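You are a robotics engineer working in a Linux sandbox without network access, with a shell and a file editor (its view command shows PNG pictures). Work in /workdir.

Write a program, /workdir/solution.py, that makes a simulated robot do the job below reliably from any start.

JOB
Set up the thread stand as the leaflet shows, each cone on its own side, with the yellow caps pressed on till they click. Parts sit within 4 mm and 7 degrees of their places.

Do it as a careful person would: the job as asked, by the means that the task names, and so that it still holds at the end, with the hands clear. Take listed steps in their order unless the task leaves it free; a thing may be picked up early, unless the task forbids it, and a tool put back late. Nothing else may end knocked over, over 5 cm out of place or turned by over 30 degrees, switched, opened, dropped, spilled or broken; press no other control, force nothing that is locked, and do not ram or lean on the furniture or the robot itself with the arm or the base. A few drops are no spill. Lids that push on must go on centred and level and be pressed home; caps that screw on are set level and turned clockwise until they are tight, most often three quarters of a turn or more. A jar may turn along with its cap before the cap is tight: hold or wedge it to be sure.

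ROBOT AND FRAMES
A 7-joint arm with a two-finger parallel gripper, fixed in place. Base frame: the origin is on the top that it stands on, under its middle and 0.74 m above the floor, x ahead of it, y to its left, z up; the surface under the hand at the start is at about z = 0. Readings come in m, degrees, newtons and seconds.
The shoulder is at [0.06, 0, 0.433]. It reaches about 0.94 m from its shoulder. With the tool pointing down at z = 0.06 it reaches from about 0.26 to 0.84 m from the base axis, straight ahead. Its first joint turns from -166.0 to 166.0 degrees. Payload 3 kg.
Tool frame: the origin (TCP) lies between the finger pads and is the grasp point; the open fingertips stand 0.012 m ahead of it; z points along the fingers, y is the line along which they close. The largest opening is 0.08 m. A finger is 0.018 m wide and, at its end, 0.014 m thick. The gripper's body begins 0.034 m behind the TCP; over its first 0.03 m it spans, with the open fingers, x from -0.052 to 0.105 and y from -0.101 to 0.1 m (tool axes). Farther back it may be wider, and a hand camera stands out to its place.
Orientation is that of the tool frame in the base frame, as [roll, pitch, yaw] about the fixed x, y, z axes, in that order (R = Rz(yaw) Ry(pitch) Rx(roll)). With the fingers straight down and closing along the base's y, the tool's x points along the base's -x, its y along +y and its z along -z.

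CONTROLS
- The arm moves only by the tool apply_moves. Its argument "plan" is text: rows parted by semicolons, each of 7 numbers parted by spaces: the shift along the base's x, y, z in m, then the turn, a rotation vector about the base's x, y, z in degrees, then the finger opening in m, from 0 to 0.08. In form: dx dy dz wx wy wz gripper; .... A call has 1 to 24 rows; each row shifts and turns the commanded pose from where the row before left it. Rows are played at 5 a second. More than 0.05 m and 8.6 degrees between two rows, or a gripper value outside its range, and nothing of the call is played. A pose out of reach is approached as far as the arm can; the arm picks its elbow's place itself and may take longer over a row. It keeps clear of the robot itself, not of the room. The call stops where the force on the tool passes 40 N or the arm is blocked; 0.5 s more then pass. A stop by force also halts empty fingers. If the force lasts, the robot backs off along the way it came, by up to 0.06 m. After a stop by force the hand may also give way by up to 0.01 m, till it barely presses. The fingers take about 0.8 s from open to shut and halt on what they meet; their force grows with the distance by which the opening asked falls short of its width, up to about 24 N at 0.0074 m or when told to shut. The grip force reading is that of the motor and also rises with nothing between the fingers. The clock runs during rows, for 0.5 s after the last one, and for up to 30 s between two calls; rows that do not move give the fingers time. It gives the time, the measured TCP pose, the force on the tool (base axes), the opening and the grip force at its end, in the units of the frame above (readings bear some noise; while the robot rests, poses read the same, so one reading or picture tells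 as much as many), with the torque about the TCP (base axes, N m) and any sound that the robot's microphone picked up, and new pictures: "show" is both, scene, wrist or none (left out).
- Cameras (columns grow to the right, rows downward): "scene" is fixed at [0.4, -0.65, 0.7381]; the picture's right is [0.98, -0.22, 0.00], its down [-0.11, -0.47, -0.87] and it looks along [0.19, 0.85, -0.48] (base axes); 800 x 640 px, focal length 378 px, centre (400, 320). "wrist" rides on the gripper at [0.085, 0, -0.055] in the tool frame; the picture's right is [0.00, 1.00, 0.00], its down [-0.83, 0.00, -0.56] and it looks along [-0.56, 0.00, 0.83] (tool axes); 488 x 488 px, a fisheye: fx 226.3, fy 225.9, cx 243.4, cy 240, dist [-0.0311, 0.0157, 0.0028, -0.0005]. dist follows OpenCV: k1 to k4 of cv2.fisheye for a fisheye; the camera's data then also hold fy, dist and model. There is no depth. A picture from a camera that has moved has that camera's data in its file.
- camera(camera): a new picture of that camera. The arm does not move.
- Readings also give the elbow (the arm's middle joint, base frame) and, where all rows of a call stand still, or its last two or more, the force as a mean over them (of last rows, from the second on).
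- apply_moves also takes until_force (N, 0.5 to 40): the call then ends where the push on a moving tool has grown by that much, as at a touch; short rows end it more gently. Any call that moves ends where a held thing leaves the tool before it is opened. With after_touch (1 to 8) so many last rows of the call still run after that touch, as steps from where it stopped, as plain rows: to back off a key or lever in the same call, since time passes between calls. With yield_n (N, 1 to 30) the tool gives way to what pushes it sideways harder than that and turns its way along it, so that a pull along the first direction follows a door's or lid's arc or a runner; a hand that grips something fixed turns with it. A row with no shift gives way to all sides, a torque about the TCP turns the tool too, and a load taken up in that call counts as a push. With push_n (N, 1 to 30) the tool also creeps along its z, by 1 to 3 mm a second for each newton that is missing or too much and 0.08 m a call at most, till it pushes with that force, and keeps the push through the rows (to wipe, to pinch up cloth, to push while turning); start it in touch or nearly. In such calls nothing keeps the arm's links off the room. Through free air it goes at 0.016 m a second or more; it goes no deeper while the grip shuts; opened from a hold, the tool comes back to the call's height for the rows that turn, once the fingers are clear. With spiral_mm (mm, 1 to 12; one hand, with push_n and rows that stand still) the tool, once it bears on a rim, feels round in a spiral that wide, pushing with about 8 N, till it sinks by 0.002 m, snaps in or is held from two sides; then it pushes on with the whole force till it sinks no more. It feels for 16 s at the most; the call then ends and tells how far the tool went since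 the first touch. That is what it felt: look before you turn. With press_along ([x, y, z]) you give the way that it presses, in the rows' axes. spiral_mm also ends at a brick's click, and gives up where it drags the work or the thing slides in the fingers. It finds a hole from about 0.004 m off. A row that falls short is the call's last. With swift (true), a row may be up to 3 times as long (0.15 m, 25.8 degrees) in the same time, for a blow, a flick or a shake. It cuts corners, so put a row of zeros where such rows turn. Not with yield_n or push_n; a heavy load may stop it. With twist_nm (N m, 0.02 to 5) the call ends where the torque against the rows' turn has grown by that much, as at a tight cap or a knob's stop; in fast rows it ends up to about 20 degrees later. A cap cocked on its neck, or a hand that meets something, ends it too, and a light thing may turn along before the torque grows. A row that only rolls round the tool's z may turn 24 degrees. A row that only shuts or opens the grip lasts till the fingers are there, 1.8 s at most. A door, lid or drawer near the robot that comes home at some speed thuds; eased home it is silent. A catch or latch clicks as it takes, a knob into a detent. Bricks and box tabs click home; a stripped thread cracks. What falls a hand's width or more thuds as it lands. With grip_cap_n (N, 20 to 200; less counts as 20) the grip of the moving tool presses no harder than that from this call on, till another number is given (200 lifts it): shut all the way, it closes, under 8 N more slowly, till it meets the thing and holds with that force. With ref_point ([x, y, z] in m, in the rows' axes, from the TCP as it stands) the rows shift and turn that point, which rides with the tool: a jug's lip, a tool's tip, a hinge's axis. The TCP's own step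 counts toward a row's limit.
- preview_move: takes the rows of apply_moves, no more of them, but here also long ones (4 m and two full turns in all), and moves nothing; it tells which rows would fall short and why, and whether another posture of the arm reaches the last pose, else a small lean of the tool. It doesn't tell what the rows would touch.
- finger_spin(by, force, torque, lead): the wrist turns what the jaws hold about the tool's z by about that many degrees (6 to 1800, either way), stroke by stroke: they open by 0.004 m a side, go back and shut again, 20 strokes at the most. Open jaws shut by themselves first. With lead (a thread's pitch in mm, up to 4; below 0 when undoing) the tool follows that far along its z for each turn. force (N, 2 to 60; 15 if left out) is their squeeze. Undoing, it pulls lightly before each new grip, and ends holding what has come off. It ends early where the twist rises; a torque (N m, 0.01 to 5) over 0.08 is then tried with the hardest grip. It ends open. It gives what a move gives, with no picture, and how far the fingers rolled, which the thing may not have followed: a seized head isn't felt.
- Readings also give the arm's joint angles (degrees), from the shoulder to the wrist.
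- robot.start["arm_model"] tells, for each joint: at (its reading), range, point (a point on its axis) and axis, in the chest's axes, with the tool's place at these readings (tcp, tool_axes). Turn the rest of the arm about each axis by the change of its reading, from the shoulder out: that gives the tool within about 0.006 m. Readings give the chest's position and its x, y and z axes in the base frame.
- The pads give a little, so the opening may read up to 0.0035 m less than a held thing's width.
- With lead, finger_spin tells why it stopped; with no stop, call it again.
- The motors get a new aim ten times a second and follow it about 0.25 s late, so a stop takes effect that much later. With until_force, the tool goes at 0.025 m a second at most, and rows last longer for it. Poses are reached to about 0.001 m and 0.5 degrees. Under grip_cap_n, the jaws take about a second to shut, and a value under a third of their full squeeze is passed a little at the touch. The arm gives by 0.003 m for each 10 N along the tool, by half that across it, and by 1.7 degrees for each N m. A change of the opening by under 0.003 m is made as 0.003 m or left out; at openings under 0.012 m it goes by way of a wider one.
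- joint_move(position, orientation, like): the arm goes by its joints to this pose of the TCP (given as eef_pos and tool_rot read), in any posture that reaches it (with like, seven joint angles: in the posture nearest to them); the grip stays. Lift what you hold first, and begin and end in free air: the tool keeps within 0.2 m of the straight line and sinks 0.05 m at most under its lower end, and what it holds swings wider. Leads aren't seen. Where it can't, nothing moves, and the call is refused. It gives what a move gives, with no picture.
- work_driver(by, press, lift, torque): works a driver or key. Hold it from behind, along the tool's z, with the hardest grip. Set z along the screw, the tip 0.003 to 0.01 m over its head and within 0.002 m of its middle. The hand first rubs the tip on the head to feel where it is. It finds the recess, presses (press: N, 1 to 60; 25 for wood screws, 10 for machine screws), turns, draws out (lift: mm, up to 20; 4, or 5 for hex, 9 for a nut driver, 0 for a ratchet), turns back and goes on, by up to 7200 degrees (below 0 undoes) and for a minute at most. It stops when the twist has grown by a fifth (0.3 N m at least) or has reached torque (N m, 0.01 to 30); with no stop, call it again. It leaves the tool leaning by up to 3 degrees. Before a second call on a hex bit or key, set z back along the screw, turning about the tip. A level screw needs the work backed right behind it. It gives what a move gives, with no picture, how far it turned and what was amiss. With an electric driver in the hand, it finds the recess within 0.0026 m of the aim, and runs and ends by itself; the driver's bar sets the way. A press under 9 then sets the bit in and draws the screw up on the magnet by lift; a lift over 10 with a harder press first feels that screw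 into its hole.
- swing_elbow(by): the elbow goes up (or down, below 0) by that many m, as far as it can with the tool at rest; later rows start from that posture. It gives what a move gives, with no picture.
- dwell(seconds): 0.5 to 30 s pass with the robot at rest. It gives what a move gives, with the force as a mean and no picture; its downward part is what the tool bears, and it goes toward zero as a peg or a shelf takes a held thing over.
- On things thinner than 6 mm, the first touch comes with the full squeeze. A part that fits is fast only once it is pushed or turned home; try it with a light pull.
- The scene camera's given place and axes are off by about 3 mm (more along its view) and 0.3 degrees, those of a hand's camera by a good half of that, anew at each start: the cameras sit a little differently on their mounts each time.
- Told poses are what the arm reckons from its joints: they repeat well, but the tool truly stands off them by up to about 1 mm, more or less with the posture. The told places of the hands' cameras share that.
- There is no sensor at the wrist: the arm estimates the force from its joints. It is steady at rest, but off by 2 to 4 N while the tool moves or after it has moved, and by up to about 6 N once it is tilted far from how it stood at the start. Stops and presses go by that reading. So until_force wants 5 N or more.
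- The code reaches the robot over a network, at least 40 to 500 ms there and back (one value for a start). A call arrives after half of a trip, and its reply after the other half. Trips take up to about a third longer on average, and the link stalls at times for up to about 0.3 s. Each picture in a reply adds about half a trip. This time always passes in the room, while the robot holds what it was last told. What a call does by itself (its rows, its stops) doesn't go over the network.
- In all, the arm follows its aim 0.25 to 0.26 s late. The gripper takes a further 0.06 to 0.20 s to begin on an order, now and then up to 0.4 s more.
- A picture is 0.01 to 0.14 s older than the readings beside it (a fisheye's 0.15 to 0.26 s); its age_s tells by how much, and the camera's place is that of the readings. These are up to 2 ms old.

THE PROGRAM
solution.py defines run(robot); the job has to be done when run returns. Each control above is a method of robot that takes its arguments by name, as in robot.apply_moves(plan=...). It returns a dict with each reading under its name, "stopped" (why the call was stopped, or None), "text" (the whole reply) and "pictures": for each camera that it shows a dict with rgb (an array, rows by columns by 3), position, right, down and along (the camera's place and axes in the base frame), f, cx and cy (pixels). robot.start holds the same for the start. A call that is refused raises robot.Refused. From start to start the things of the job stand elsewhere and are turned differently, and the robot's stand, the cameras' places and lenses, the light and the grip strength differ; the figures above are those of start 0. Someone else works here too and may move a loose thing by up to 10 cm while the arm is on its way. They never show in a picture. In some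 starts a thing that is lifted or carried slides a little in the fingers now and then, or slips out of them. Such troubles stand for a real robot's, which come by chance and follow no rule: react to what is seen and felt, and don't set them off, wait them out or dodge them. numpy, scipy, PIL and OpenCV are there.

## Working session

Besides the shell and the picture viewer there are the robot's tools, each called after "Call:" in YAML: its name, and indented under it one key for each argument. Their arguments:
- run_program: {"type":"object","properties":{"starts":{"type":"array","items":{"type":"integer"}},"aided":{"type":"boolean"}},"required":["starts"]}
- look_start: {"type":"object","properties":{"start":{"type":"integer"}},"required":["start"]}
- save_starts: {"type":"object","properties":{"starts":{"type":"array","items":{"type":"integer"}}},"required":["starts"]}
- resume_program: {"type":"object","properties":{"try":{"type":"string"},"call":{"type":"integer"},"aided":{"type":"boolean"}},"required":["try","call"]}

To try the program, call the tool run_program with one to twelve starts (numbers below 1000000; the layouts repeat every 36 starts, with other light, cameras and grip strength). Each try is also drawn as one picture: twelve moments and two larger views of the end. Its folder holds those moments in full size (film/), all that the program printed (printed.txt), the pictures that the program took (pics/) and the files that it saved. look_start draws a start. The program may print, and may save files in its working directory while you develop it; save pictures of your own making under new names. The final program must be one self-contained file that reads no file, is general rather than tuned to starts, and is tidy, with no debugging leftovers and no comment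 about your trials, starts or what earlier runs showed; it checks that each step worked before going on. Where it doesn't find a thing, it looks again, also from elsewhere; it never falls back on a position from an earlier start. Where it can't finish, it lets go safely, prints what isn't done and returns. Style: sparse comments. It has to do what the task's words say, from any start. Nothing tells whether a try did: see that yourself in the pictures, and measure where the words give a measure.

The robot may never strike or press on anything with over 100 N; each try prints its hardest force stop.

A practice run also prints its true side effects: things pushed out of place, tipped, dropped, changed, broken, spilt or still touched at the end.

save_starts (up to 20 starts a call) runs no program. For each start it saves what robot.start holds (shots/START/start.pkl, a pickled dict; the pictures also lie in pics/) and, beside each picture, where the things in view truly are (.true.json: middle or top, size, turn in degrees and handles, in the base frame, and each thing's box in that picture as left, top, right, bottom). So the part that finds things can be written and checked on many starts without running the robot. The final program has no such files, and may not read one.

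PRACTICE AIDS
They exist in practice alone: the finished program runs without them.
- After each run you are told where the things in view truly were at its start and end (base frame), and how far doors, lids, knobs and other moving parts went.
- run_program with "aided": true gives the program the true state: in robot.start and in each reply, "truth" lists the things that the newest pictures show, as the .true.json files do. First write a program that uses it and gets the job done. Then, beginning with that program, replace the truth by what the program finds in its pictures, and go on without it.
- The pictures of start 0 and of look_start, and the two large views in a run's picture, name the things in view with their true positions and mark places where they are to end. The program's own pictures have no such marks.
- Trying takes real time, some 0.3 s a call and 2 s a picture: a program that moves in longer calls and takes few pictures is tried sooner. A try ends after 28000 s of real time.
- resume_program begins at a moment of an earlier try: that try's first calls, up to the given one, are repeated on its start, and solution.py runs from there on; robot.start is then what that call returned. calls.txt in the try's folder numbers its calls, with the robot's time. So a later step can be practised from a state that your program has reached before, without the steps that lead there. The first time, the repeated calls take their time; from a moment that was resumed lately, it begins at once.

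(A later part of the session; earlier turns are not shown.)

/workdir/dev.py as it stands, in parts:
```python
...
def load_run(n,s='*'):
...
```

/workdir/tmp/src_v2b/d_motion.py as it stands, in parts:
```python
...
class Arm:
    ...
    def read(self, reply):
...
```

Call:
run_program:
  starts: [50,51,52,53,54,55,56,57,58,59,60,61]
  aided: true

```text
start 50: the program ran to its end; ended at 546 s after 305 calls; force stops 0; side effects: none; picture: runs/026_start50/film.png
truly, at the start (base frame, m): thread stand foot middle [0.552, 0.149, 0.018], turned -143.0 degrees; cone spindle middle [0.831, 0.315, 0.067], turned -135.0 degrees; cone holder middle [0.736, 0.382, 0.018], turned -135.0 degrees; red thread cone middle [0.402, -0.121, 0.044], turned -119.0 degrees; cone spindle middle [0.781, 0.266, 0.067], turned -135.0 degrees; cone holder middle [0.665, 0.312, 0.018], turned -135.0 degrees; blue thread cone middle [0.456, -0.025, 0.044], turned -119.0 degrees; guide mast middle [0.731, 0.216, 0.091], turned -135.0 degrees; thread guide middle [0.318, -0.01, 0.013], turned -119.0 degrees; spindle cap middle [0.401, 0.029, 0.013], turned -119.0 degrees; spindle cap middle [0.327, -0.101, 0.013], turned -119.0 degrees; thread cone tray middle [0.368, -0.039, 0.007], turned -119.0 degrees; thread stand leaflet middle [0.749, -0.042, 0.133], turned -136.0 degrees; spindle tray middle [0.732, 0.315, 0.014], turned -135.0 degrees
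truly, at the end (base frame, m): thread stand foot middle [0.552, 0.149, 0.018], turned -143.0 degrees; cone holder middle [0.496, 0.13, 0.042], turned -159.0 degrees; red thread cone middle [0.585, 0.196, 0.078], turned -68.0 degrees; cone holder middle [0.585, 0.196, 0.042], turned -143.0 degrees; blue thread cone middle [0.496, 0.13, 0.078], turned -98.0 degrees; guide mast middle [0.575, 0.117, 0.097], turned -142.0 degrees; thread guide middle [0.558, 0.138, 0.172], turned -141.0 degrees; spindle cap middle [0.585, 0.196, 0.132], turned -113.0 degrees; spindle cap middle [0.497, 0.13, 0.132], turned -144.0 degrees; thread stand leaflet middle [0.749, -0.042, 0.133], turned -136.0 degrees; spindle tray middle [0.732, 0.315, 0.014], turned -135.0 degrees; thread cone tray middle [0.368, -0.039, 0.007], turned -119.0 degrees
spindle, right: the mast isn't where it was
The thread stand is set up.

start 51: the program ran to its end; ended at 491 s after 285 calls; force stops 0; side effects: none; picture: runs/026_start51/film.png
truly, at the start (base frame, m): thread stand foot middle [0.538, 0.163, 0.018], turned 47.0 degrees; cone spindle middle [0.228, 0.036, 0.067], turned 40.0 degrees; cone holder middle [0.318, -0.039, 0.018], turned 40.0 degrees; red thread cone middle [0.673, 0.498, 0.044], turned 45.0 degrees; cone spindle middle [0.282, 0.082, 0.067], turned 40.0 degrees; cone holder middle [0.394, 0.026, 0.018], turned 40.0 degrees; blue thread cone middle [0.595, 0.421, 0.044], turned 45.0 degrees; guide mast middle [0.335, 0.127, 0.091], turned 40.0 degrees; thread guide middle [0.724, 0.369, 0.013], turned 45.0 degrees; spindle cap middle [0.634, 0.354, 0.013], turned 45.0 degrees; spindle cap middle [0.74, 0.46, 0.013], turned 45.0 degrees; thread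 stand leaflet middle [0.335, 0.418, 0.133], turned 45.0 degrees; thread cone tray middle [0.683, 0.41, 0.007], turned 45.0 degrees
truly, at the end (base frame, m): thread stand foot middle [0.538, 0.163, 0.018], turned 47.0 degrees; cone holder middle [0.589, 0.191, 0.042], turned 84.0 degrees; red thread cone middle [0.514, 0.111, 0.078], turned 33.0 degrees; cone holder middle [0.513, 0.111, 0.042], turned 2.0 degrees; blue thread cone middle [0.589, 0.192, 0.078], turned 32.0 degrees; guide mast middle [0.51, 0.189, 0.097], turned 47.0 degrees; thread guide middle [0.532, 0.169, 0.171], turned 47.0 degrees; spindle cap middle [0.514, 0.111, 0.132], turned 33.0 degrees; spindle cap middle [0.589, 0.191, 0.132], turned -133.0 degrees; thread stand leaflet middle [0.335, 0.418, 0.133], turned 45.0 degrees; spindle tray middle [0.327, 0.028, 0.014], turned 40.0 degrees; thread cone tray middle [0.683, 0.41, 0.007], turned 45.0 degrees
The thread stand is set up.

start 52: the program ran to its end; ended at 551 s after 302 calls; force stops 0; side effects: none; picture: runs/026_start52/film.png
truly, at the start (base frame, m): thread stand foot middle [0.525, 0.163, 0.018], turned -141.0 degrees; cone spindle middle [0.843, 0.337, 0.067], turned -126.0 degrees; cone holder middle [0.737, 0.387, 0.018], turned -126.0 degrees; red thread cone middle [0.371, -0.145, 0.044], turned -138.0 degrees; cone spindle middle [0.802, 0.28, 0.067], turned -126.0 degrees; cone holder middle [0.679, 0.306, 0.018], turned -126.0 degrees; blue thread cone middle [0.453, -0.071, 0.044], turned -138.0 degrees; guide mast middle [0.761, 0.223, 0.091], turned -126.0 degrees; thread guide middle [0.326, -0.013, 0.013], turned -138.0 degrees; spindle cap middle [0.417, -0.002, 0.013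], turned -138.0 degrees; spindle cap middle [0.306, -0.102, 0.013], turned -138.0 degrees
truly, at the end (base frame, m): thread stand foot middle [0.525, 0.163, 0.018], turned -141.0 degrees; cone holder middle [0.471, 0.142, 0.042], turned -143.0 degrees; red thread cone middle [0.557, 0.211, 0.078], turned -83.0 degrees; cone holder middle [0.556, 0.212, 0.042], turned -131.0 degrees; blue thread cone middle [0.472, 0.142, 0.078], turned -112.0 degrees; guide mast middle [0.55, 0.132, 0.097], turned -139.0 degrees; thread guide middle [0.532, 0.154, 0.172], turned -139.0 degrees; spindle cap middle [0.556, 0.212, 0.132], turned -114.0 degrees; spindle cap middle [0.471, 0.142, 0.132], turned -156.0 degrees; thread stand leaflet middle [0.739, -0.045, 0.133], turned -135.0 degrees; thread cone tray middle [0.365, -0.056, 0.007], turned -138.0 degrees; spindle tray middle [0.745, 0.321, 0.014], turned -126.0 degrees
The thread stand is set up.

start 53: the program ran to its end; ended at 540 s after 291 calls; force stops 0; side effects: none; picture: runs/026_start53/film.png
truly, at the start (base frame, m): thread stand foot middle [0.469, -0.283, 0.018], turned 178.0 degrees; cone spindle middle [0.781, -0.337, 0.067], turned -180.0 degrees; cone holder middle [0.761, -0.222, 0.018], turned -180.0 degrees; red thread cone middle [0.154, -0.343, 0.044], turned 175.0 degrees; cone spindle middle [0.711, -0.338, 0.067], turned -180.0 degrees; cone holder middle [0.661, -0.223, 0.018], turned -180.0 degrees; blue thread cone middle [0.264, -0.352, 0.044], turned 175.0 degrees; guide mast middle [0.641, -0.338, 0.091], turned -180.0 degrees; thread guide middle [0.219, -0.22, 0.013], turned 175.0 degrees; spindle cap middle [0.289, -0.278, 0.013], turned 175.0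 degrees; spindle cap middle [0.14, -0.267, 0.013], turned 175.0 degrees; spindle tray middle [0.711, -0.268, 0.014], turned -180.0 degrees; thread stand leaflet middle [0.49, -0.555, 0.133], turned 180.0 degrees; thread cone tray middle [0.214, -0.278, 0.007], turned 175.0 degrees
truly, at the end (base frame, m): thread stand foot middle [0.469, -0.283, 0.018], turned 178.0 degrees; cone holder middle [0.414, -0.263, 0.042], turned 165.0 degrees; red thread cone middle [0.524, -0.267, 0.078], turned -141.0 degrees; cone holder middle [0.524, -0.267, 0.042], turned 164.0 degrees; blue thread cone middle [0.414, -0.263, 0.078], turned -168.0 degrees; guide mast middle [0.468, -0.323, 0.097], turned 178.0 degrees; thread guide middle [0.469, -0.295, 0.172], turned 178.0 degrees; spindle cap middle [0.524, -0.267, 0.132], turned -157.0 degrees; spindle cap middle [0.414, -0.264, 0.132], turned 127.0 degrees; thread stand leaflet middle [0.49, -0.555, 0.133], turned 180.0 degrees; spindle tray middle [0.711, -0.268, 0.014], turned -180.0 degrees; thread cone tray middle [0.214, -0.278, 0.007], turned 175.0 degrees
The thread stand is set up.

start 54: the program ran to its end; ended at 502 s after 307 calls; force stops 0; side effects: none; picture: runs/026_start54/film.png
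truly, at the start (base frame, m): thread stand foot middle [0.504, 0.188, 0.018], turned -155.0 degrees; cone spindle middle [0.853, 0.318, 0.067], turned -151.0 degrees; cone holder middle [0.78, 0.41, 0.018], turned -151.0 degrees; red thread cone middle [0.388, -0.135, 0.044], turned -139.0 degrees; cone spindle middle [0.791, 0.285, 0.067], turned -151.0 degrees; cone holder middle [0.692, 0.362, 0.018], turned -151.0 degrees; blue thread cone middle [0.471, -0.063, 0.044], turned -139.0 degrees; guide mast middle [0.73, 0.251, 0.091], turned -151.0 degrees; thread guide middle [0.346, -0.002, 0.013], turned -139.0 degrees; spindle cap middle [0.437, 0.007, 0.013], turned -139.0 degrees; spindle cap middle [0.324, -0.091, 0.013], turned -139.0 degrees
truly, at the end (base frame, m): thread stand foot middle [0.504, 0.188, 0.018], turned -155.0 degrees; cone holder middle [0.447, 0.181, 0.042], turned -8.0 degrees; red thread cone middle [0.547, 0.226, 0.078], turned -143.0 degrees; cone holder middle [0.547, 0.227, 0.042], turned -110.0 degrees; blue thread cone middle [0.446, 0.181, 0.078], turned -115.0 degrees; guide mast middle [0.521, 0.153, 0.097], turned -156.0 degrees; thread guide middle [0.509, 0.179, 0.171], turned -156.0 degrees; spindle cap middle [0.547, 0.227, 0.132], turned -130.0 degrees; spindle cap middle [0.447, 0.181, 0.132], turned -160.0 degrees; thread stand leaflet middle [0.739, -0.046, 0.133], turned -135.0 degrees; thread cone tray middle [0.383, -0.046, 0.007], turned -139.0 degrees; spindle tray middle [0.758, 0.346, 0.014], turned -151.0 degrees
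holder, left: the foot isn't where it was
The thread stand is set up.

start 55: the program ran to its end; ended at 87 s after 40 calls; force stops 0; side effects: none; picture: runs/026_start55/film.png
truly, at the start (base frame, m): thread stand foot middle [0.554, 0.14, 0.018], turned -129.0 degrees; cone spindle middle [0.85, 0.316, 0.067], turned -146.0 degrees; cone holder middle [0.77, 0.4, 0.018], turned -146.0 degrees; red thread cone middle [0.365, -0.13, 0.044], turned -148.0 degrees; cone spindle middle [0.792, 0.277, 0.067], turned -146.0 degrees; cone holder middle [0.687, 0.344, 0.018], turned -146.0 degrees; blue thread cone middle [0.458, -0.072, 0.044], turned -148.0 degrees; guide mast middle [0.734, 0.238, 0.091], turned -146.0 degrees; thread guide middle [0.344, 0.007, 0.013], turned -148.0 degrees; spindle cap middle [0.435, 0.002, 0.013], turned -148.0 degrees; spindle cap middle [0.308, -0.077, 0.013], turned -148.0 degrees; thread cone tray middle [0.374, -0.042, 0.007], turned -148.0 degrees; thread stand leaflet middle [0.714, -0.075, 0.133], turned -135.0 degrees
truly, at the end (base frame, m): thread stand foot middle [0.554, 0.14, 0.018], turned -129.0 degrees; cone spindle middle [0.85, 0.316, 0.067], turned -146.0 degrees; cone holder middle [0.77, 0.4, 0.018], turned -146.0 degrees; red thread cone middle [0.365, -0.13, 0.044], turned -148.0 degrees; cone spindle middle [0.792, 0.277, 0.067], turned -146.0 degrees; cone holder middle [0.687, 0.344, 0.018], turned -146.0 degrees; blue thread cone middle [0.458, -0.072, 0.044], turned -148.0 degrees; guide mast middle [0.734, 0.238, 0.091], turned -146.0 degrees; thread guide middle [0.344, 0.007, 0.013], turned -148.0 degrees; spindle cap middle [0.435, 0.002, 0.013], turned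 -148.0 degrees; spindle cap middle [0.308, -0.077, 0.013], turned -148.0 degrees; spindle tray middle [0.753, 0.335, 0.014], turned -146.0 degrees; thread stand leaflet middle [0.714, -0.075, 0.133], turned -135.0 degrees
Stopped: can't find the cone tray, foot
Not fitted: spindle (left), spindle (right), holder (left), holder (right), red cone (left), blue cone (right), cap (left), cap (right), mast (back), guide (back)

start 56: the simulator could not run this start; take another

start 57: the program ran to its end; ended at 456 s after 285 calls; force stops 0; side effects: none; picture: runs/026_start57/film.png
truly, at the start (base frame, m): thread stand foot middle [0.302, 0.453, 0.018], turned 84.0 degrees; cone spindle middle [0.228, 0.092, 0.067], turned 99.0 degrees; cone holder middle [0.339, 0.129, 0.018], turned 99.0 degrees; red thread cone middle [0.178, 0.758, 0.044], turned 110.0 degrees; cone spindle middle [0.217, 0.161, 0.067], turned 99.0 degrees; cone holder middle [0.324, 0.228, 0.018], turned 99.0 degrees; blue thread cone middle [0.216, 0.655, 0.044], turned 110.0 degrees; guide mast middle [0.207, 0.23, 0.091], turned 99.0 degrees; thread guide middle [0.317, 0.75, 0.013], turned 110.0 degrees; spindle cap middle [0.293, 0.661, 0.013], turned 110.0 degrees; spindle cap middle [0.242, 0.802, 0.013], turned 110.0 degrees; spindle tray middle [0.287, 0.172, 0.014], turned 99.0 degrees; thread stand leaflet middle [-0.004, 0.444, 0.133], turned 91.0 degrees
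truly, at the end (base frame, m): thread stand foot middle [0.302, 0.453, 0.018], turned 84.0 degrees; cone holder middle [0.314, 0.397, 0.042], turned 123.0 degrees; red thread cone middle [0.314, 0.397, 0.078], turned 74.0 degrees; cone holder middle [0.326, 0.506, 0.042], turned 48.0 degrees; blue thread cone middle [0.325, 0.506, 0.078], turned 89.0 degrees; guide mast middle [0.264, 0.458, 0.097], turned 84.0 degrees; thread guide middle [0.292, 0.455, 0.171], turned 83.0 degrees; spindle cap middle [0.314, 0.397, 0.132], turned 119.0 degrees; spindle cap middle [0.326, 0.506, 0.132], turned 134.0 degrees; thread stand leaflet middle [-0.004, 0.444, 0.133], turned 91.0 degrees; thread cone tray middle [0.263, 0.73, 0.007], turned 110.0 degrees; spindle tray middle [0.287, 0.171, 0.014], turned 99.0 degrees
The thread stand is set up.

start 58: the program ran to its end; ended at 471 s after 283 calls; force stops 0; side effects: none; picture: runs/026_start58/film.png
truly, at the start (base frame, m): thread stand foot middle [0.469, 0.278, 0.018], turned 46.0 degrees; cone spindle middle [0.18, 0.108, 0.067], turned 39.0 degrees; cone holder middle [0.267, 0.031, 0.018], turned 39.0 degrees; red thread cone middle [0.619, 0.548, 0.044], turned 51.0 degrees; cone spindle middle [0.235, 0.152, 0.067], turned 39.0 degrees; cone holder middle [0.346, 0.093, 0.018], turned 39.0 degrees; blue thread cone middle [0.55, 0.462, 0.044], turned 51.0 degrees; guide mast middle [0.29, 0.195, 0.091], turned 39.0 degrees; thread guide middle [0.685, 0.425, 0.013], turned 51.0 degrees; spindle cap middle [0.597, 0.399, 0.013], turned 51.0 degrees; spindle cap middle [0.69, 0.517, 0.013], turned 51.0 degrees; thread stand leaflet middle [0.251, 0.47, 0.133], turned 45.0 degrees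; spindle tray middle [0.279, 0.097, 0.014], turned 39.0 degrees
truly, at the end (base frame, m): thread stand foot middle [0.469, 0.278, 0.018], turned 46.0 degrees; cone holder middle [0.52, 0.306, 0.042], turned 25.0 degrees; red thread cone middle [0.445, 0.226, 0.078], turned -5.0 degrees; cone holder middle [0.445, 0.226, 0.042], turned 73.0 degrees; blue thread cone middle [0.52, 0.306, 0.078], turned 38.0 degrees; guide mast middle [0.441, 0.305, 0.097], turned 48.0 degrees; thread guide middle [0.462, 0.286, 0.171], turned 48.0 degrees; spindle cap middle [0.444, 0.226, 0.132], turned -51.0 degrees; spindle cap middle [0.52, 0.305, 0.132], turned 38.0 degrees; thread stand leaflet middle [0.251, 0.47, 0.133], turned 45.0 degrees; thread cone tray middle [0.639, 0.461, 0.007], turned 51.0 degrees; spindle tray middle [0.279, 0.097, 0.014], turned 38.0 degrees
The thread stand is set up.

start 59: the program ran to its end; ended at 560 s after 281 calls; force stops 0; side effects: none; picture: runs/026_start59/film.png
truly, at the start (base frame, m): thread stand foot middle [0.502, 0.194, 0.018], turned 50.0 degrees; cone spindle middle [0.231, 0.018, 0.067], turned 37.0 degrees; cone holder middle [0.316, -0.062, 0.018], turned 37.0 degrees; red thread cone middle [0.7, 0.479, 0.044], turned 44.0 degrees; cone spindle middle [0.287, 0.06, 0.067], turned 37.0 degrees; cone holder middle [0.396, -0.002, 0.018], turned 37.0 degrees; blue thread cone middle [0.622, 0.402, 0.044], turned 44.0 degrees; guide mast middle [0.343, 0.102, 0.091], turned 37.0 degrees; thread guide middle [0.75, 0.349, 0.013], turned 44.0 degrees; spindle cap middle [0.66, 0.334, 0.013], turned 44.0 degrees; spindle cap middle [0.767, 0.439, 0.013], turned 44.0 degrees; thread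 stand leaflet middle [0.322, 0.399, 0.133], turned 45.0 degrees; spindle tray middle [0.329, 0.004, 0.014], turned 37.0 degrees
truly, at the end (base frame, m): thread stand foot middle [0.502, 0.194, 0.018], turned 50.0 degrees; cone holder middle [0.552, 0.224, 0.042], turned 86.0 degrees; red thread cone middle [0.481, 0.14, 0.078], turned 5.0 degrees; cone holder middle [0.48, 0.14, 0.042], turned -2.0 degrees; blue thread cone middle [0.551, 0.225, 0.078], turned 34.0 degrees; guide mast middle [0.472, 0.219, 0.097], turned 51.0 degrees; thread guide middle [0.495, 0.201, 0.171], turned 51.0 degrees; spindle cap middle [0.481, 0.14, 0.132], turned -14.0 degrees; spindle cap middle [0.551, 0.224, 0.132], turned -26.0 degrees; thread stand leaflet middle [0.322, 0.399, 0.133], turned 45.0 degrees; spindle tray middle [0.329, 0.004, 0.014], turned 37.0 degrees; thread cone tray middle [0.71, 0.39, 0.007], turned 44.0 degrees
The thread stand is set up.

start 60: the program ran to its end; ended at 527 s after 291 calls; force stops 0; side effects: none; picture: runs/026_start60/film.png
truly, at the start (base frame, m): thread stand foot middle [0.461, -0.277, 0.018], turned -179.0 degrees; cone spindle middle [0.768, -0.347, 0.067], turned -180.0 degrees; cone holder middle [0.748, -0.232, 0.018], turned -180.0 degrees; red thread cone middle [0.157, -0.364, 0.044], turned 173.0 degrees; cone spindle middle [0.698, -0.347, 0.067], turned -180.0 degrees; cone holder middle [0.648, -0.232, 0.018], turned -180.0 degrees; blue thread cone middle [0.266, -0.377, 0.044], turned 173.0 degrees; guide mast middle [0.628, -0.347, 0.091], turned -180.0 degrees; thread guide middle [0.227, -0.243, 0.013], turned 173.0 degrees; spindle cap middle [0.295, -0.305, 0.013],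 turned 173.0 degrees; spindle cap middle [0.146, -0.287, 0.013], turned 173.0 degrees; thread stand leaflet middle [0.45, -0.556, 0.133], turned -179.0 degrees; thread cone tray middle [0.22, -0.301, 0.007], turned 173.0 degrees; spindle tray middle [0.698, -0.277, 0.014], turned -180.0 degrees
truly, at the end (base frame, m): thread stand foot middle [0.461, -0.277, 0.018], turned -179.0 degrees; cone holder middle [0.405, -0.26, 0.042], turned 166.0 degrees; red thread cone middle [0.516, -0.258, 0.078], turned -141.0 degrees; cone holder middle [0.516, -0.257, 0.042], turned 167.0 degrees; blue thread cone middle [0.405, -0.26, 0.078], turned -171.0 degrees; guide mast middle [0.462, -0.317, 0.097], turned -179.0 degrees; thread guide middle [0.462, -0.289, 0.172], turned -179.0 degrees; spindle cap middle [0.516, -0.257, 0.132], turned 177.0 degrees; spindle cap middle [0.406, -0.26, 0.132], turned 176.0 degrees; thread stand leaflet middle [0.45, -0.556, 0.133], turned -179.0 degrees; spindle tray middle [0.698, -0.277, 0.014], turned -180.0 degrees; thread cone tray middle [0.22, -0.301, 0.007], turned 173.0 degrees
The thread stand is set up.

start 61: the program ran to its end; ended at 479 s after 288 calls; force stops 0; side effects: none; picture: runs/026_start61/film.png
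truly, at the start (base frame, m): thread stand foot middle [0.538, 0.173, 0.018], turned 57.0 degrees; cone spindle middle [0.233, 0.024, 0.067], turned 44.0 degrees; cone holder middle [0.328, -0.044, 0.018], turned 44.0 degrees; red thread cone middle [0.685, 0.474, 0.044], turned 42.0 degrees; cone spindle middle [0.283, 0.073, 0.067], turned 44.0 degrees; cone holder middle [0.4, 0.026, 0.018], turned 44.0 degrees; blue thread cone middle [0.603, 0.401, 0.044], turned 42.0 degrees; guide mast middle [0.333, 0.122, 0.091], turned 44.0 degrees; thread guide middle [0.729, 0.342, 0.013], turned 42.0 degrees; spindle cap middle [0.638, 0.332, 0.013], turned 42.0 degrees; spindle cap middle [0.75, 0.431, 0.013], turned 42.0 degrees; thread stand leaflet middle [0.342, 0.422, 0.133], turned 44.0 degrees; thread cone tray middle [0.691, 0.385, 0.007], turned 42.0 degrees; spindle tray middle [0.332, 0.023, 0.014], turned 44.0 degrees
truly, at the end (base frame, m): thread stand foot middle [0.481, 0.249, 0.018], turned 52.0 degrees; cone holder middle [0.461, 0.195, 0.042], turned 97.0 degrees; red thread cone middle [0.462, 0.195, 0.078], turned 35.0 degrees; cone holder middle [0.529, 0.282, 0.042], turned 6.0 degrees; blue thread cone middle [0.529, 0.282, 0.078], turned 34.0 degrees; guide mast middle [0.45, 0.273, 0.097], turned 53.0 degrees; thread guide middle [0.473, 0.256, 0.171], turned 53.0 degrees; spindle cap middle [0.462, 0.195, 0.132], turned -40.0 degrees; spindle cap middle [0.529, 0.282, 0.132], turned 48.0 degrees; thread stand leaflet middle [0.342, 0.422, 0.133], turned 44.0 degrees; thread cone tray middle [0.691, 0.385, 0.007], turned 42.0 degrees; spindle tray middle [0.332, 0.024, 0.014], turned 45.0 degrees
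The thread stand is set up.
```

```bash
cd /workdir && ls runs | tail -14 && cat runs/026_start55/log.txt | cut -c1-140 | head -80
```

```text
025_start47
025_start48
025_start49
026_start50
026_start51
026_start52
026_start53
026_start54
026_start55
026_start57
026_start58
026_start59
026_start60
026_start61
   2.0 c1 travel 1 [  4. -22.  -2. 139.  -1.  63.   3.] [ 60. -10.   0. 123.   0.  67.   0.]
   5.1 c3 -- view 1 tcp [0.31  0.433 0.48 ] cpu 0
   5.1 c3 travel 1 [ 61. -10.  -1. 122.  -0.  68.   0.] [ 20. -10.   0. 123.   0.  67.   0.]
   7.9 c5 -- view 2 tcp [0.53  0.171 0.48 ] cpu 0
   7.9 c5 travel 1 [ 21. -10.  -1. 123.  -0.  67.   0.] [-20. -10.  -0. 123.  -0.  67.  -0.]
  10.6 c7 -- view 3 tcp [ 0.53  -0.171  0.48 ] cpu 0
  10.6 c7 travel 1 [-20. -10.  -0. 123.  -0.  67.   0.] [-60. -10.  -0. 123.  -0.  67.  -0.]
  14.9 c9 -- view 4 tcp [ 0.31  -0.433  0.48 ] cpu 0
  14.9 c9    discover leaflet 0.70 at 712 -76 132 lean 0.0 True
  14.9 c9    discover leaflet 0.69 at 712 -77 132 lean 0.0 False
  14.9 c9    discover leaflet 0.69 at 712 -77 132 lean 0.0 False
  14.9 c9    discover leaflet 0.55 at -152 783 132 lean 0.0 False
  14.9 c9    discover leaflet 0.42 at -198 -893 132 lean 0.0 False
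  14.9 c9    discover leaflet 0.31 at 1052 641 132 lean 0.0 False
  14.9 c9    discover leaflet 0.28 at 309 1011 132 lean 0.0 False
  14.9 c9    discover leaflet 0.26 at 1230 150 132 lean 0.0 False
  14.9 c9    discover leaflet 0.25 at 954 -468 132 lean 0.0 False
  14.9 c9    discover leaflet 0.20 at 153 1029 132 lean 0.0 False
  14.9 c9    discover leaflet 0.17 at 429 753 132 lean 0.0 False
  14.9 c9    discover leaflet 0.16 at 292 -167 132 lean 0.0 False
  14.9 c9    discover leaflet 0.12 at 366 -255 132 lean 0.0 False
  14.9 c9    discover spindle tray 0.57 at 753 334 14 lean 0.0 True
  14.9 c9    discover spindle tray 0.39 at 1151 45 14 lean 0.0 False
  14.9 c9    discover spindle tray 0.36 at 660 -444 14 lean 0.0 False
  14.9 c9    discover spindle tray 0.23 at -138 490 14 lean 0.0 False
  14.9 c9    discover spindle tray 0.21 at -150 325 14 lean 0.0 False
  14.9 c9    discover spindle tray 0.21 at 877 -435 14 lean 0.0 False
  14.9 c9    discover spindle tray 0.17 at 166 654 14 lean 0.0 False
  14.9 c9    discover red cone 0.64 err  -4.6   0.2  -4.0 lean 0.0/0 True
  14.9 c9    discover red cone 0.08 err 287.3 -773.4  -4.0 lean 0.0/0 False
  14.9 c9    discover blue cone 0.58 err  -3.6   2.1  -4.0 lean 0.0/0 True
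  14.9 c9    discover blue cone 0.58 err  -3.6   2.1  -4.0 lean 0.0/0 False
  14.9 c9    discover holder 0.49 err  88.2 339.6  -3.9 lean 0.0/0 True
  14.9 c9    discover holder 0.30 err 177.6 251.7  -3.9 lean 0.0/0 False
  14.9 c9    discover holder 0.30 err -291.0 -270.8  -3.9 lean 0.0/0 False
  14.9 c9    discover holder 0.27 err  -0.2  -1.1   0.0 lean 0.0/0 False
  14.9 c9    discover holder 0.27 err  -0.3  -1.0   0.0 lean 0.0/0 False
  14.9 c9    discover holder 0.27 err -971.6 -1375.5  -3.9 lean 0.0/0 False
  14.9 c9    discover holder 0.23 err -265.8 -454.9  -3.9 lean 0.0/0 False
  14.9 c9    discover holder 0.20 err -202.2 -422.5  -3.9 lean 0.0/0 False
  14.9 c9    discover holder 0.17 err  23.3 405.8  -3.9 lean 0.0/0 False
  14.9 c9    discover holder 0.17 err -339.3 -406.4  -3.9 lean 0.0/0 False
  14.9 c9    discover holder 0.14 err -454.8 -793.9  -3.9 lean 0.0/0 False
  14.9 c9    discover holder 0.13 err -440.7 114.8  -3.9 lean 0.0/0 False
  14.9 c9    discover holder 0.12 err -395.8 588.8  -3.9 lean 0.0/0 False
  14.9 c9    discover holder 0.07 err -428.8 601.7  -3.9 lean 0.0/0 False
  14.9 c9    discover holder 0.02 err 154.9  44.0  -3.9 lean 0.0/0 False
  14.9 c9    discover cap 0.70 err  -3.6  -1.1  -4.5 lean 0.0/0 True
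  14.9 c9    discover cap 0.70 err  -3.5  -1.2  -4.5 lean 0.0/0 False
  14.9 c9    discover cap 0.67 err  -4.7   1.0  -4.5 lean 0.0/0 True
  14.9 c9    discover cap 0.67 err  -4.8   1.0  -4.5 lean 0.0/0 False
  14.9 c9    discover cap 0.26 err 157.1 -870.5  -4.5 lean 0.0/0 False
  14.9 c9    discover cap 0.20 err 199.8 -831.8  -4.5 lean 0.0/0 False
  14.9 c9    discover cap 0.19 err 329.0 -796.0  -4.5 lean 0.0/0 False
  14.9 c9    discover cap 0.18 err 261.0 -750.8  -4.5 lean 0.0/0 False
  14.9 c9    discover cap 0.15 err 498.6 643.2  -4.5 lean 0.0/0 False
  14.9 c9    discover cap 0.13 err 388.0 -611.6  -4.5 lean 0.0/0 False
  14.9 c9    discover guide 0.48 err  -5.4   1.3  -4.5 yaw -0.8 lean 0.0/0 True
  14.9 c9    discover guide 0.48 err  -5.3   1.2  -4.5 yaw -0.6 lean 0.0/0 False
  14.9 c9    discover guide 0.11 err 258.1 -910.5  -4.5 yaw -53.1 lean 0.0/0 False
  14.9 c9    discover guide 0.10 err 349.4 -791.2  -4.5 yaw -49.3 lean 0.0/0 False
  14.9 c9    discover spindle 0.28 err  -2.8  -1.9  -0.5 lean 0.7/0 True
  14.9 c9    discover spindle 0.22 err  -1.7  -3.3  -0.5 lean 1.3/0 True
  14.9 c9    discover mast 0.51 err  -4.7  -2.5  -0.5 yaw -0.6 lean 1.4/0 True
  14.9 c9 travel 1 [-61. -10.   1. 123.   0.  67.  -0.] [26. 46. -0. 76.  0. 58. -4.]
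  36.6 c12 -- view 5 tcp [0.73  0.32  0.254] cpu 15
  36.6 c12    follow spindle tray 0.48 err  -1.6  -2.4  -0.0 yaw -0.2 lean 0.0/0 
  36.6 c12    follow spindle 0.51 err  -1.4  -2.5  -0.5 lean 0.9/0 
  36.6 c12    follow spindle 0.35 err   0.8  -2.5  -0.5 lean 1.6/0 
  36.6 c12    follow mast 0.29 err  -4.3  -1.0  -0.5 yaw -1.3 lean 1.1/0 DOUBT
  36.6 c12    discover holder 0.64 err  -2.2  -1.3   0.0 lean 0.0/0 True
  36.6 c12    discover holder 0.45 err  -0.6  -0.3   0.0 lean 0.0/0 False
  36.6 c12    discover holder 0.25 err -237.0 429.0  -3.9 lean 0.0/0 False
  36.6 c12    discover holder 0.23 err -183.1 482.9  -3.9 lean 0.0/0 False
  36.6 c12    discover mast 0.48 err  -1.5  -2.5  -0.5 yaw -0.2 lean 0.3/0 True
  36.6 c12    discover mast 0.33 err  -4.3  -1.0  -0.5 yaw -1.3 lean 1.1/0 False
  36.6 c12 travel 1 [26. 46. -0. 76.  0. 58. -4.] [ 80. -24.  -0. 136.  -0.  68.  -0.]
  40.4 c14 -- view 6 tcp [0.133 0.413 0.48 ] cpu 16
  40.4 c14 travel 1 [ 80. -24.   0. 136.   0.  68.  -0.] [ 40. -24.  -0. 136.  -0.  68.  -0.]
  43.1 c16 -- view 7 tcp [0.382 0.27  0.48 ] cpu 16
```

```bash
cd /workdir && cat > tmp/m1.py <<'EOF'
exec(open('dev.py').read())
import sys
M=load_run(int(sys.argv[1]),sys.argv[2]); ms=sorted(M.values(),key=lambda m:m['call'])
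ms=[m for m in ms if m['n'] in map(int,sys.argv[3:])]
ims=[cv2.imread(m['file'])[:400] for m in ms]
cv2.imwrite('tmp/o.png',np.vstack([np.hstack(ims[i:i+3]) for i in range(0,len(ims),3)]))
EOF
python3 tmp/m1.py 26 55 1 2 3 4 5 8; grep -E "discover (foot|cone tray)" runs/026_start55/log.txt | head; cat src/c_vision.py
```

```text
# ---------------------------------------------------------------- pictures

INF = 9.0
# Bounds on log(R/G), log(B/G) and log brightness against the table top, and their softness.
COLOUR_BOUNDS = {
    TABLE: ((-0.08, 0.055), (-0.08, 0.055), (-INF, INF), 0.03),
    RED: ((0.62, INF), (-0.3, INF), (-INF, INF), 0.2),
    BLUE: ((-INF, 0.05), (0.33, INF), (-INF, INF), 0.15),
    YELLOW: ((0.0, 0.65), (-INF, -0.48), (-0.9, INF), 0.15),
    GREEN: ((-INF, -0.11), (-INF, -0.05), (-INF, INF), 0.08),
    TAN: ((0.15, 0.7), (-0.7, -0.07), (-0.7, INF), 0.06),
    WHITE: ((0.06, 0.2), (-0.04, 0.14), (0.0, INF), 0.05),
    DARK: ((0.05, 0.2), (0.035, 0.2), (-1.5, 0.05), 0.04),
    GREY: ((0.05, 0.19), (0.045, 0.2), (-0.3, 0.7), 0.04),
    HOLE: ((-INF, INF), (-INF, INF), (-INF, -0.7), 0.3),
    CARD: ((0.07, 0.24), (-0.1, 0.09), (0.05, INF), 0.05),
    STEEL: ((0.03, 0.25), (-0.04, 0.25), (-0.2, INF), 0.05),
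}
TABLE_AGAINST_HAND = np.exp([-0.144, 0, -0.066])


def sample(image, uv):
    flat = uv.reshape(-1, 2).astype(np.float32)
    count = len(flat)
    flat = np.pad(flat, ((0, 256 - count % 256), (0, 0))).reshape(-1, 256, 2)
    values = cv2.remap(image, flat, None, cv2.INTER_LINEAR, borderMode=cv2.BORDER_REPLICATE)
    return values.reshape((-1,) + image.shape[2:])[:count].reshape(uv.shape[:-1] + image.shape[2:])


def table_colour(rgb, guess):
    """The table top's colour in a wrist picture; it serves as the white balance."""
    if guess is None:
        guess = np.median(rgb[420:470, 190:300].reshape(-1, 3), 0) * TABLE_AGAINST_HAND
        guess *= 110 / guess[1]
    pixels = rgb[10:300:2, 60:430:2].reshape(-1, 3)
    pixels = pixels[(pixels[:, 1] > 25) & (pixels[:, 1] < 200)]
    for reach in (0.07, 0.05, 0.04):
        ratio = np.log((pixels + 8) / (guess + 8))
        alike = norm(ratio[:, [0, 2]] - ratio[:, 1:2]) < reach
        if alike.sum() > 1200:
            guess = np.median(pixels[alike], 0)
    return guess


class Mount:
    """The wrist camera's place and axes in the tool frame as told, and their error."""

    def __init__(self, picture, p, R):
        u, _, v = np.linalg.svd(np.array([picture["right"], picture["down"], picture["along"]], float))
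        self.place, self.axes, self.error = (np.array(picture["position"]) - p) @ R, u @ v @ R, np.zeros(6)


class View:
    """A wrist picture with its camera's model."""

    def __init__(self, picture, p, R, opening, mount, balance):
        self.tool_p, self.tool_R, self.mount = p, R, mount
        self.f = np.array([picture["f"], picture["fy"]])
        self.c = np.array([picture["cx"], picture["cy"]])
        self.k = np.append(np.array(picture["dist"])[::-1], 1)
        self.rgb = cv2.GaussianBlur(picture["rgb"].astype(np.float32), (0, 0), 0.6)
        self.balance = table_colour(self.rgb, balance)
        ratio = np.log((self.rgb + 8) / (self.balance + 8).astype(np.float32))
        self.features = ratio[..., 0] - ratio[..., 1], ratio[..., 2] - ratio[..., 1], ratio[..., 1]
        self.members, self.tensor = {}, None
        self.hand = Thing("cap", p, R)
        self.hand.shape = Shape([Solid(HAND, rectangle(*(b - a)[:2]), a[2], b[2], at=(a + b)[:2] / 2, step=500)
                                 for a, b in hand_boxes(opening)[[0, 1, 6, 7, 8, 9]] / MM], 360)
        self.carried = []

    @property
    def origin(self):
        return self.tool_p + self.tool_R @ (self.mount.place + self.mount.error[:3])

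    @property
    def axes(self):
        return self.mount.axes @ (self.tool_R @ turn(self.mount.error[3:])).T

    def project(self, points):
        q = (points - self.origin) @ self.axes.T
        r = np.hypot(q[..., 0], q[..., 1]) + 1e-12
        angle = np.minimum(np.arctan2(r, q[..., 2]), 1.5)
        return q[..., :2] * (angle * np.polyval(self.k, angle ** 2) / r)[..., None] * self.f + self.c

    def rays(self, uv):
        m = (uv - self.c) / self.f
        r = norm(m) + 1e-12
        angle = r
        for _ in range(5):
            angle = r / np.polyval(self.k, angle ** 2)
        return np.concatenate([m * (np.sin(angle) / r)[..., None], np.cos(angle)[..., None]], -1) @ self.axes

    def on_level(self, uv, z):
        rays = self.rays(uv)
        return self.origin + rays * ((z - self.origin[2]) / np.minimum(rays[..., 2], -1e-3))[..., None]

    def shows(self, uv):
        return (norm(uv - self.c) < 240) & (uv.min(-1) > 4) & (uv[..., 0] < self.rgb.shape[1] - 5)

    def member(self, colour):
        """How well each pixel fits a colour, from 0 to 1."""
        if colour not in self.members:
            *bounds, soft = COLOUR_BOUNDS[colour]
            self.members[colour] = np.prod([
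                np.clip(np.minimum(f - low, high - f) / width + 0.5, 0, 1)
                for f, (low, high), width in zip(self.features, bounds, (soft, soft, 0.3))], 0)
            if colour == STEEL:
                ratio = np.log((self.rgb + 8) / (cv2.medianBlur(self.rgb.astype(np.uint8), 41) + 8.0))
                self.members[colour] *= (ratio.mean(2) > 0.22) | (ratio[..., 2] - ratio[..., 0] > 0.2)
        return self.members[colour]

    def edginess(self, uv, normal):
        """How clearly an edge runs through the pixels, across the normals."""
        if self.tensor is None:
            gx, gy = (cv2.Sobel(self.rgb, -1, i, 1 - i) / 8 for i in (1, 0))
            tensor = np.stack([(gx * gx).sum(2), (gx * gy).sum(2), (gy * gy).sum(2)], -1)
            self.tensor = cv2.GaussianBlur(tensor, (0, 0), 0.9)
        xx, xy, yy = np.moveaxis(sample(self.tensor, uv), -1, 0)
        across = xx * normal[..., 0] ** 2 + 2 * xy * normal[..., 0] * normal[..., 1] + yy * normal[..., 1] ** 2
        return np.maximum(across - 3 * (xx + yy - across), 0) / (xx + yy + 25)


class Outline:
    """The edges of a thing that a view should show, given what else is there."""

    def __init__(self, thing, view, others):
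        edges, solids, owner = thing.shape.edges, thing.shape.solids, thing.shape.owner
        to_eye = (view.origin - thing.p) @ thing.R - edges[:, :3]
        n1, n2 = edges[:, 6:9], edges[:, 9:12]
        front1, front2 = (n1 * to_eye).sum(1) > 0, (n2 * to_eye).sum(1) > 0
        is_mark = np.array([s.mark for s in solids])[owner]
        rim = np.where(is_mark, front2, front1 != front2)
        index = np.nonzero(rim | (front1 & front2 & ((n1 * n2).sum(1) < 0.7)))[0]
        total = edges[index, 12].sum()
        index = index[view.shows(view.project(thing.at(edges[index, :3])))]
        rays = unit(-to_eye[index]) @ thing.R.T
        distance = norm(to_eye[index])
        seen = thing.trace(view.origin, rays, 0.3 * MM)[0] > distance
        others = [t for t in others if t is not thing] + [view.hand] + view.carried
        for other in others:
            seen &= other.trace(view.origin, rays, (0.8 if other.kind in FLOORS else -1.2) * MM)[0] > distance
        index, rays, distance = index[seen], rays[seen], distance[seen]

        self.view, self.index, self.local = view, index, edges[index, :3]
        # Steel that lies flat mirrors the ceiling; steel that stands has no colour of its own.
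        self.tinted = thing.shape.colour != STEEL or thing.lean > 55
        self.share = edges[index, 12].sum() / max(total, 1e-9)
        points, along = thing.at(self.local), edges[index, 3:6] @ thing.R.T
        outward = unit(np.cross(along, rays))
        facing = np.where(is_mark[index, None], n1[index], n1[index] + n2[index]) @ thing.R.T
        outward *= np.where((outward * facing).sum(1) < 0, -1, 1)[:, None]
        uv = view.project(points)
        tangent = view.project(points + along * MM) - uv
        self.normal = unit(tangent)[:, ::-1] * [1, -1]
        self.normal *= np.where((self.normal * (view.project(points + outward * MM) - uv)).sum(1) < 0, -1, 1)[:, None]

        past = unit(points + outward * (1.5 * distance / view.f[0])[:, None] - view.origin)
        depth, beyond = np.full(len(index), np.inf), np.full(len(index), TABLE)
        for other in [thing] + others:
            d, colour = other.trace(view.origin, past)
            beyond, depth = np.where(d < depth, colour, beyond), np.minimum(d, depth)
        self.colour = np.array([s.colour for s in solids], int)[owner[index]]
        self.rim = rim[index] & (beyond != self.colour)
        self.weight = np.minimum(norm(tangent) * edges[index, 12] / MM / 2, 1.5) * np.where(self.rim, 1, 0.4)

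    def contrast(self, uv, gap):
        """How well the colours on both sides of the edges fit; uv has the edges on its first axis."""
        normal = self.normal.reshape((len(uv),) + (1,) * (uv.ndim - 2) + (2,))
        inside, outside = np.ones(uv.shape[:-1]), np.zeros(uv.shape[:-1])
        for colour in np.unique(self.colour) if self.tinted else []:
            mine = self.colour == colour
            inside[mine] = sample(self.view.member(colour), uv[mine] - gap * normal[mine])
            mine &= self.rim
            outside[mine] = sample(self.view.member(colour), uv[mine] + gap * normal[mine])
        return inside, outside

    def candidates(self, thing, reach):
        """Offsets along the normals at which the picture has edges, and their strengths."""
        uv = self.view.project(thing.at(self.local))
        steps = np.arange(-reach - 1, reach + 1.1, 0.5)
        line = uv[:, None] + steps[:, None] * self.normal[:, None]
        side = (self.normal[:, ::-1] * [0.7, -0.7])[:, None]
        profile = (sample(self.view.rgb, line + side) + sample(self.view.rgb, line - side)) / 2
        slope = norm(profile[:, 2:] - profile[:, :-2])
        before, here, after = slope[:, :-2], slope[:, 1:-1], slope[:, 2:]
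        offsets = steps[2:-2] + 0.25 * (before - after) / np.minimum(before + after - 2 * here, -1e-6)
        floor = 3 + 0.03 * profile[:, 2:-2].mean(-1)
        inside, outside = self.contrast(line[:, 2:-2], 1.5)
        strength = here ** 2 / (here ** 2 + floor ** 2) * (0.2 + 0.8 * inside) * (1 - 0.8 * outside)
        strength *= np.sqrt(here / (cv2.dilate(here, np.ones((1, 11))) + 1e-6))
        peak = (here >= before) & (here > after)
        return uv, np.where(peak, offsets, 0), strength * peak


# ---------------------------------------------------------------- fitting shapes to pictures

def spread(x=0.0, y=0.0, z=0.0, rx=0.0, ry=0.0, rz=0.0):
    """How far a pose may be off, in mm and degrees."""
    return np.r_[np.array([x, y, z]) * MM, np.radians([rx, ry, rz])]


def edge_terms(thing, view, others, reach, axes, pivot):
    """Edge candidates around a thing's outline, and how the outline moves with the thing and with the camera."""
    outline = Outline(thing, view, others)
    if not len(outline.index):
        return None
    uv, offsets, strengths = outline.candidates(thing, np.ceil(reach * 1.5))
    points = thing.at(outline.local)
    g = np.stack([((view.project(points + 1e-4 * e) - uv) * outline.normal).sum(1) for e in np.eye(3)], 1) / 1e-4
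    of_thing = np.column_stack([g @ axes, np.cross(points - pivot, g) @ axes, outline.rim])
    of_camera = -np.column_stack([g @ view.tool_R, np.cross(points - view.origin, g) @ view.tool_R])
    return of_thing, of_camera, offsets, strengths, outline.weight


def robust_step(J, offsets, strengths, weights, reach, spent):
    """The step, in standard deviations, that best lays the outlines on the candidates."""
    step = np.zeros(J.shape[1])
    for width in np.r_[np.geomspace(reach, 0.7, 7), 0.7, 0.7]:
        odds = strengths * np.exp(-0.5 * ((offsets - (J @ step)[:, None]) / width) ** 2)
        mass = odds.sum(1)
        target = (odds * offsets).sum(1) / (mass + 1e-9)
        w = weights * mass / (mass + 0.3) / max(width, 1.0) ** 2
        step = np.linalg.solve(J.T @ (J * w[:, None]) + np.eye(len(step)), J.T @ (w * target) - spent)
    return step


def nudge(thing, step, axes, pivot):
    swing = turn(axes @ step[3:6])
    thing.p, thing.R = pivot + swing @ (thing.p - pivot) + axes @ step[:3], swing @ thing.R


def fit(thing, views, others, sigma, reach=4.0, axes=np.eye(3), pivot=None, rounds=2):
    """Move the thing till its edges lie on those of the pictures."""
    pivot = thing.p if pivot is None else pivot
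    scale, spent = np.r_[sigma, 0.4], np.zeros(7)
    for _ in range(rounds):
        terms = [t for t in (edge_terms(thing, view, others, reach, axes, pivot) for view in views) if t]
        if not terms:
            return
        J, _, *edges = map(np.concatenate, zip(*terms))
        step = robust_step(J * scale, *edges, reach, spent)
        spent[:6] += step[:6]
        nudge(thing, step * scale, axes, pivot)
        pivot = pivot + axes @ (step * scale)[:3]
        reach = max(reach / 2, 1.5)


def calibrate(mount, sightings, others):
    """Fit the camera's mount along with the places of things, each seen in several views."""
    count = len(sightings)
    scale = np.concatenate([np.r_[spread(5, 5, 0.3, 0, 0, 2 * bool(t.shape.symmetry)), 0.4] for t, _ in sightings]
                           + [spread(2, 2, 2, 0.2, 0.2, 0.2)])
    spent = np.r_[np.zeros(7 * count), mount.error / scale[-6:]]
    for reach in (5, 3, 1.5):
        rows = []
        for i, (thing, views) in enumerate(sightings):
            for terms in filter(None, (edge_terms(thing, v, others, reach, np.eye(3), thing.middle) for v in views)):
                J = np.zeros((len(terms[0]), len(scale)))
                J[:, 7 * i:7 * i + 7], J[:, -6:] = terms[:2]
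                rows.append((J * scale,) + terms[2:])
        step = robust_step(*map(np.concatenate, zip(*rows)), reach, spent)
        spent += step * (np.arange(len(step)) % 7 < 6)
        step *= scale
        for i, (thing, _) in enumerate(sightings):
            nudge(thing, step[7 * i:], np.eye(3), thing.middle)
        mount.error += step[-6:]


def agreement(thing, views, others):
    """How well the pictures bear out the thing's pose (0 to 1), what share of it they show, and how many edges."""
    score, weight, share = 0.0, 1e-9, 0.0
    for view in views:
        outline = Outline(thing, view, others)
        if outline.share > 0.1:
            uv, offsets, strengths = outline.candidates(thing, 2)
            edge = (strengths * np.exp(-0.5 * (offsets / 1.1) ** 2)).max(1)
            inside, outside = outline.contrast(uv, 2.0)
            edge = np.sqrt(edge * view.edginess(uv, outline.normal))
            colour = inside * (1 - outside) if outline.tinted else edge
            w = outline.weight * np.where(outline.rim, 1, 0.3)
            score += (w * (edge + colour) / 2).sum()
            weight += w.sum()
            share = max(share, outline.share)
    return score / weight, share, weight


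def sweep(thing, views, others, shifts, blur, along=None):
    """Rough agreement of the thing at each of the shifts; if along is given, by the edges across it."""
    score, weight = np.zeros(len(shifts)), np.full(len(shifts), 1e-9)
    for view in views:
        outline = Outline(thing, view, others)
        w = outline.weight * outline.rim
        if along is not None:
            points = thing.at(outline.local)
            w = w * (unit(view.project(points + MM * along) - view.project(points)) * outline.normal).sum(1) ** 2
        if np.count_nonzero(w) < 8:
            continue
        w = np.cumsum(w)
        keep = np.searchsorted(w, np.linspace(0.01, 0.99, 56) * w[-1])
        outline.colour, outline.rim, outline.normal = outline.colour[keep], outline.rim[keep], outline.normal[keep]
        uv = view.project(thing.at(outline.local[keep])[:, None] + shifts)
        if outline.tinted:
            inside, outside = outline.contrast(uv, max(1.5, 0.7 * blur * view.f[0] / norm(thing.middle - view.origin)))
            value = inside * (1 - outside)
        else:
            value = view.edginess(uv, outline.normal[:, None])
        shown = view.shows(uv) * w[-1]
        score += (value * shown).sum(0)
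        weight += shown.sum(0) + 3 * w[-1]
    return score / weight


def settle(thing, views, others, radius, step, yaws=(0,), keep=1):
    """The best poses of a thing that is slid and turned on its support, with their agreements."""
    offsets = span(-radius, radius, step)
    shifts = grid(offsets, offsets, [0])
    found = []
    for yaw in yaws:
        trial = Thing(thing.kind, thing.p, rot(2, yaw) @ thing.R)
        trial.p += thing.middle - trial.middle
        scores = sweep(trial, views, others, shifts, step)
        trial.p += shifts[scores.argmax()]
        found.append((scores.max(), trial))
    results = []
    for _, trial in sorted(found, key=lambda f: -f[0])[:keep]:
        turns = 0 if trial.shape.symmetry == 0 and abs(trial.R[2, 2]) > 0.99 else 8
        pixels = max(step * v.f[0] / norm(trial.middle - v.origin) for v in views)
        fit(trial, views, others, spread(10, 10, rz=turns), np.clip(pixels, 2.5, 6), pivot=trial.middle, rounds=3)
        results.append((agreement(trial, views, others)[0], trial))
    return sorted(results, key=lambda f: -f[0])


def blobs(kind, view, others):
    """Places and headings of patches of the kind's colour and size that no known thing accounts for."""
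    shape = SHAPES[kind]
    mask = cv2.GaussianBlur(view.member(shape.colour), (0, 0), 1.5 if shape.radius > 0.1 else 0.5) > 0.5
    if shape.colour in (GREEN, CARD, STEEL):
        mask = cv2.morphologyEx(mask.astype(np.uint8), cv2.MORPH_CLOSE, np.ones((3, 3))) > 0
    uv = np.argwhere(mask)[:, ::-1].astype(float)
    points = view.on_level(uv, 0.012 if shape.colour == STEEL else shape.centre[2] + 0.002)
    free = view.shows(uv) & (norm(points - SHOULDER) < 1.15)
    free &= (points[:, 0] > 0.15) | (points[:, 1] > 0.22) | (points[:, 1] < -0.135)
    rays = view.rays(uv)
    alike = (WHITE, STEEL) if shape.colour in (WHITE, STEEL) else (shape.colour,)
    for other in [view.hand] + view.carried + [t for t in others if t.shape.colour in alike + (CARD,)]:
        free &= np.isinf(other.trace(view.origin, rays, -4 * MM)[0])
    mask[mask] = free
    points = points[free]
    labels = cv2.connectedComponents(mask.astype(np.uint8))[1][mask]
    areas = (norm(points - view.origin) / view.f[0]) ** 2 / np.maximum(-rays[free, 2], 0.3)
    extent = np.sort(np.ptp(shape.corners, axis=0))
    expected = 0.0012 if kind == "guide" else extent[1] * extent[2]
    sizes = np.bincount(labels, areas, 1) / expected
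    found = []
    for i in sorted(np.nonzero((sizes > 0.15) & (sizes < 4))[0], key=lambda i: abs(np.log(sizes[i]))):
        patch = points[labels == i]
        place = np.average(patch, 0, areas[labels == i])
        axes = np.linalg.eigh((patch - place).T @ (patch - place))[1]
        _, width, length = np.ptp(patch @ axes, axis=0)
        if shape.colour != STEEL or max(0.4 * shape.height, 3 * width) < length < 1.5 * shape.height:
            found.append((place, heading(axes[:, 2])))
    return found


def amid_table(place, radius, views, others):
    """Whether the table top, or things known to be on it, show all round a place."""
    ring = np.column_stack([place[:2] + disc(radius), np.zeros(32)])
    shown, fitting = 0, 0
    for view in views:
        uv = view.project(ring)
        known = np.any([np.isfinite(t.trace(view.origin, unit(ring - view.origin), -3 * MM)[0])
                        for t in others + [view.hand]], 0)
        shown += view.shows(uv).sum()
        fitting += (view.shows(uv) & (known | (sample(view.member(TABLE), uv) > 0.3))).sum()
    return fitting > 0.7 * shown
```

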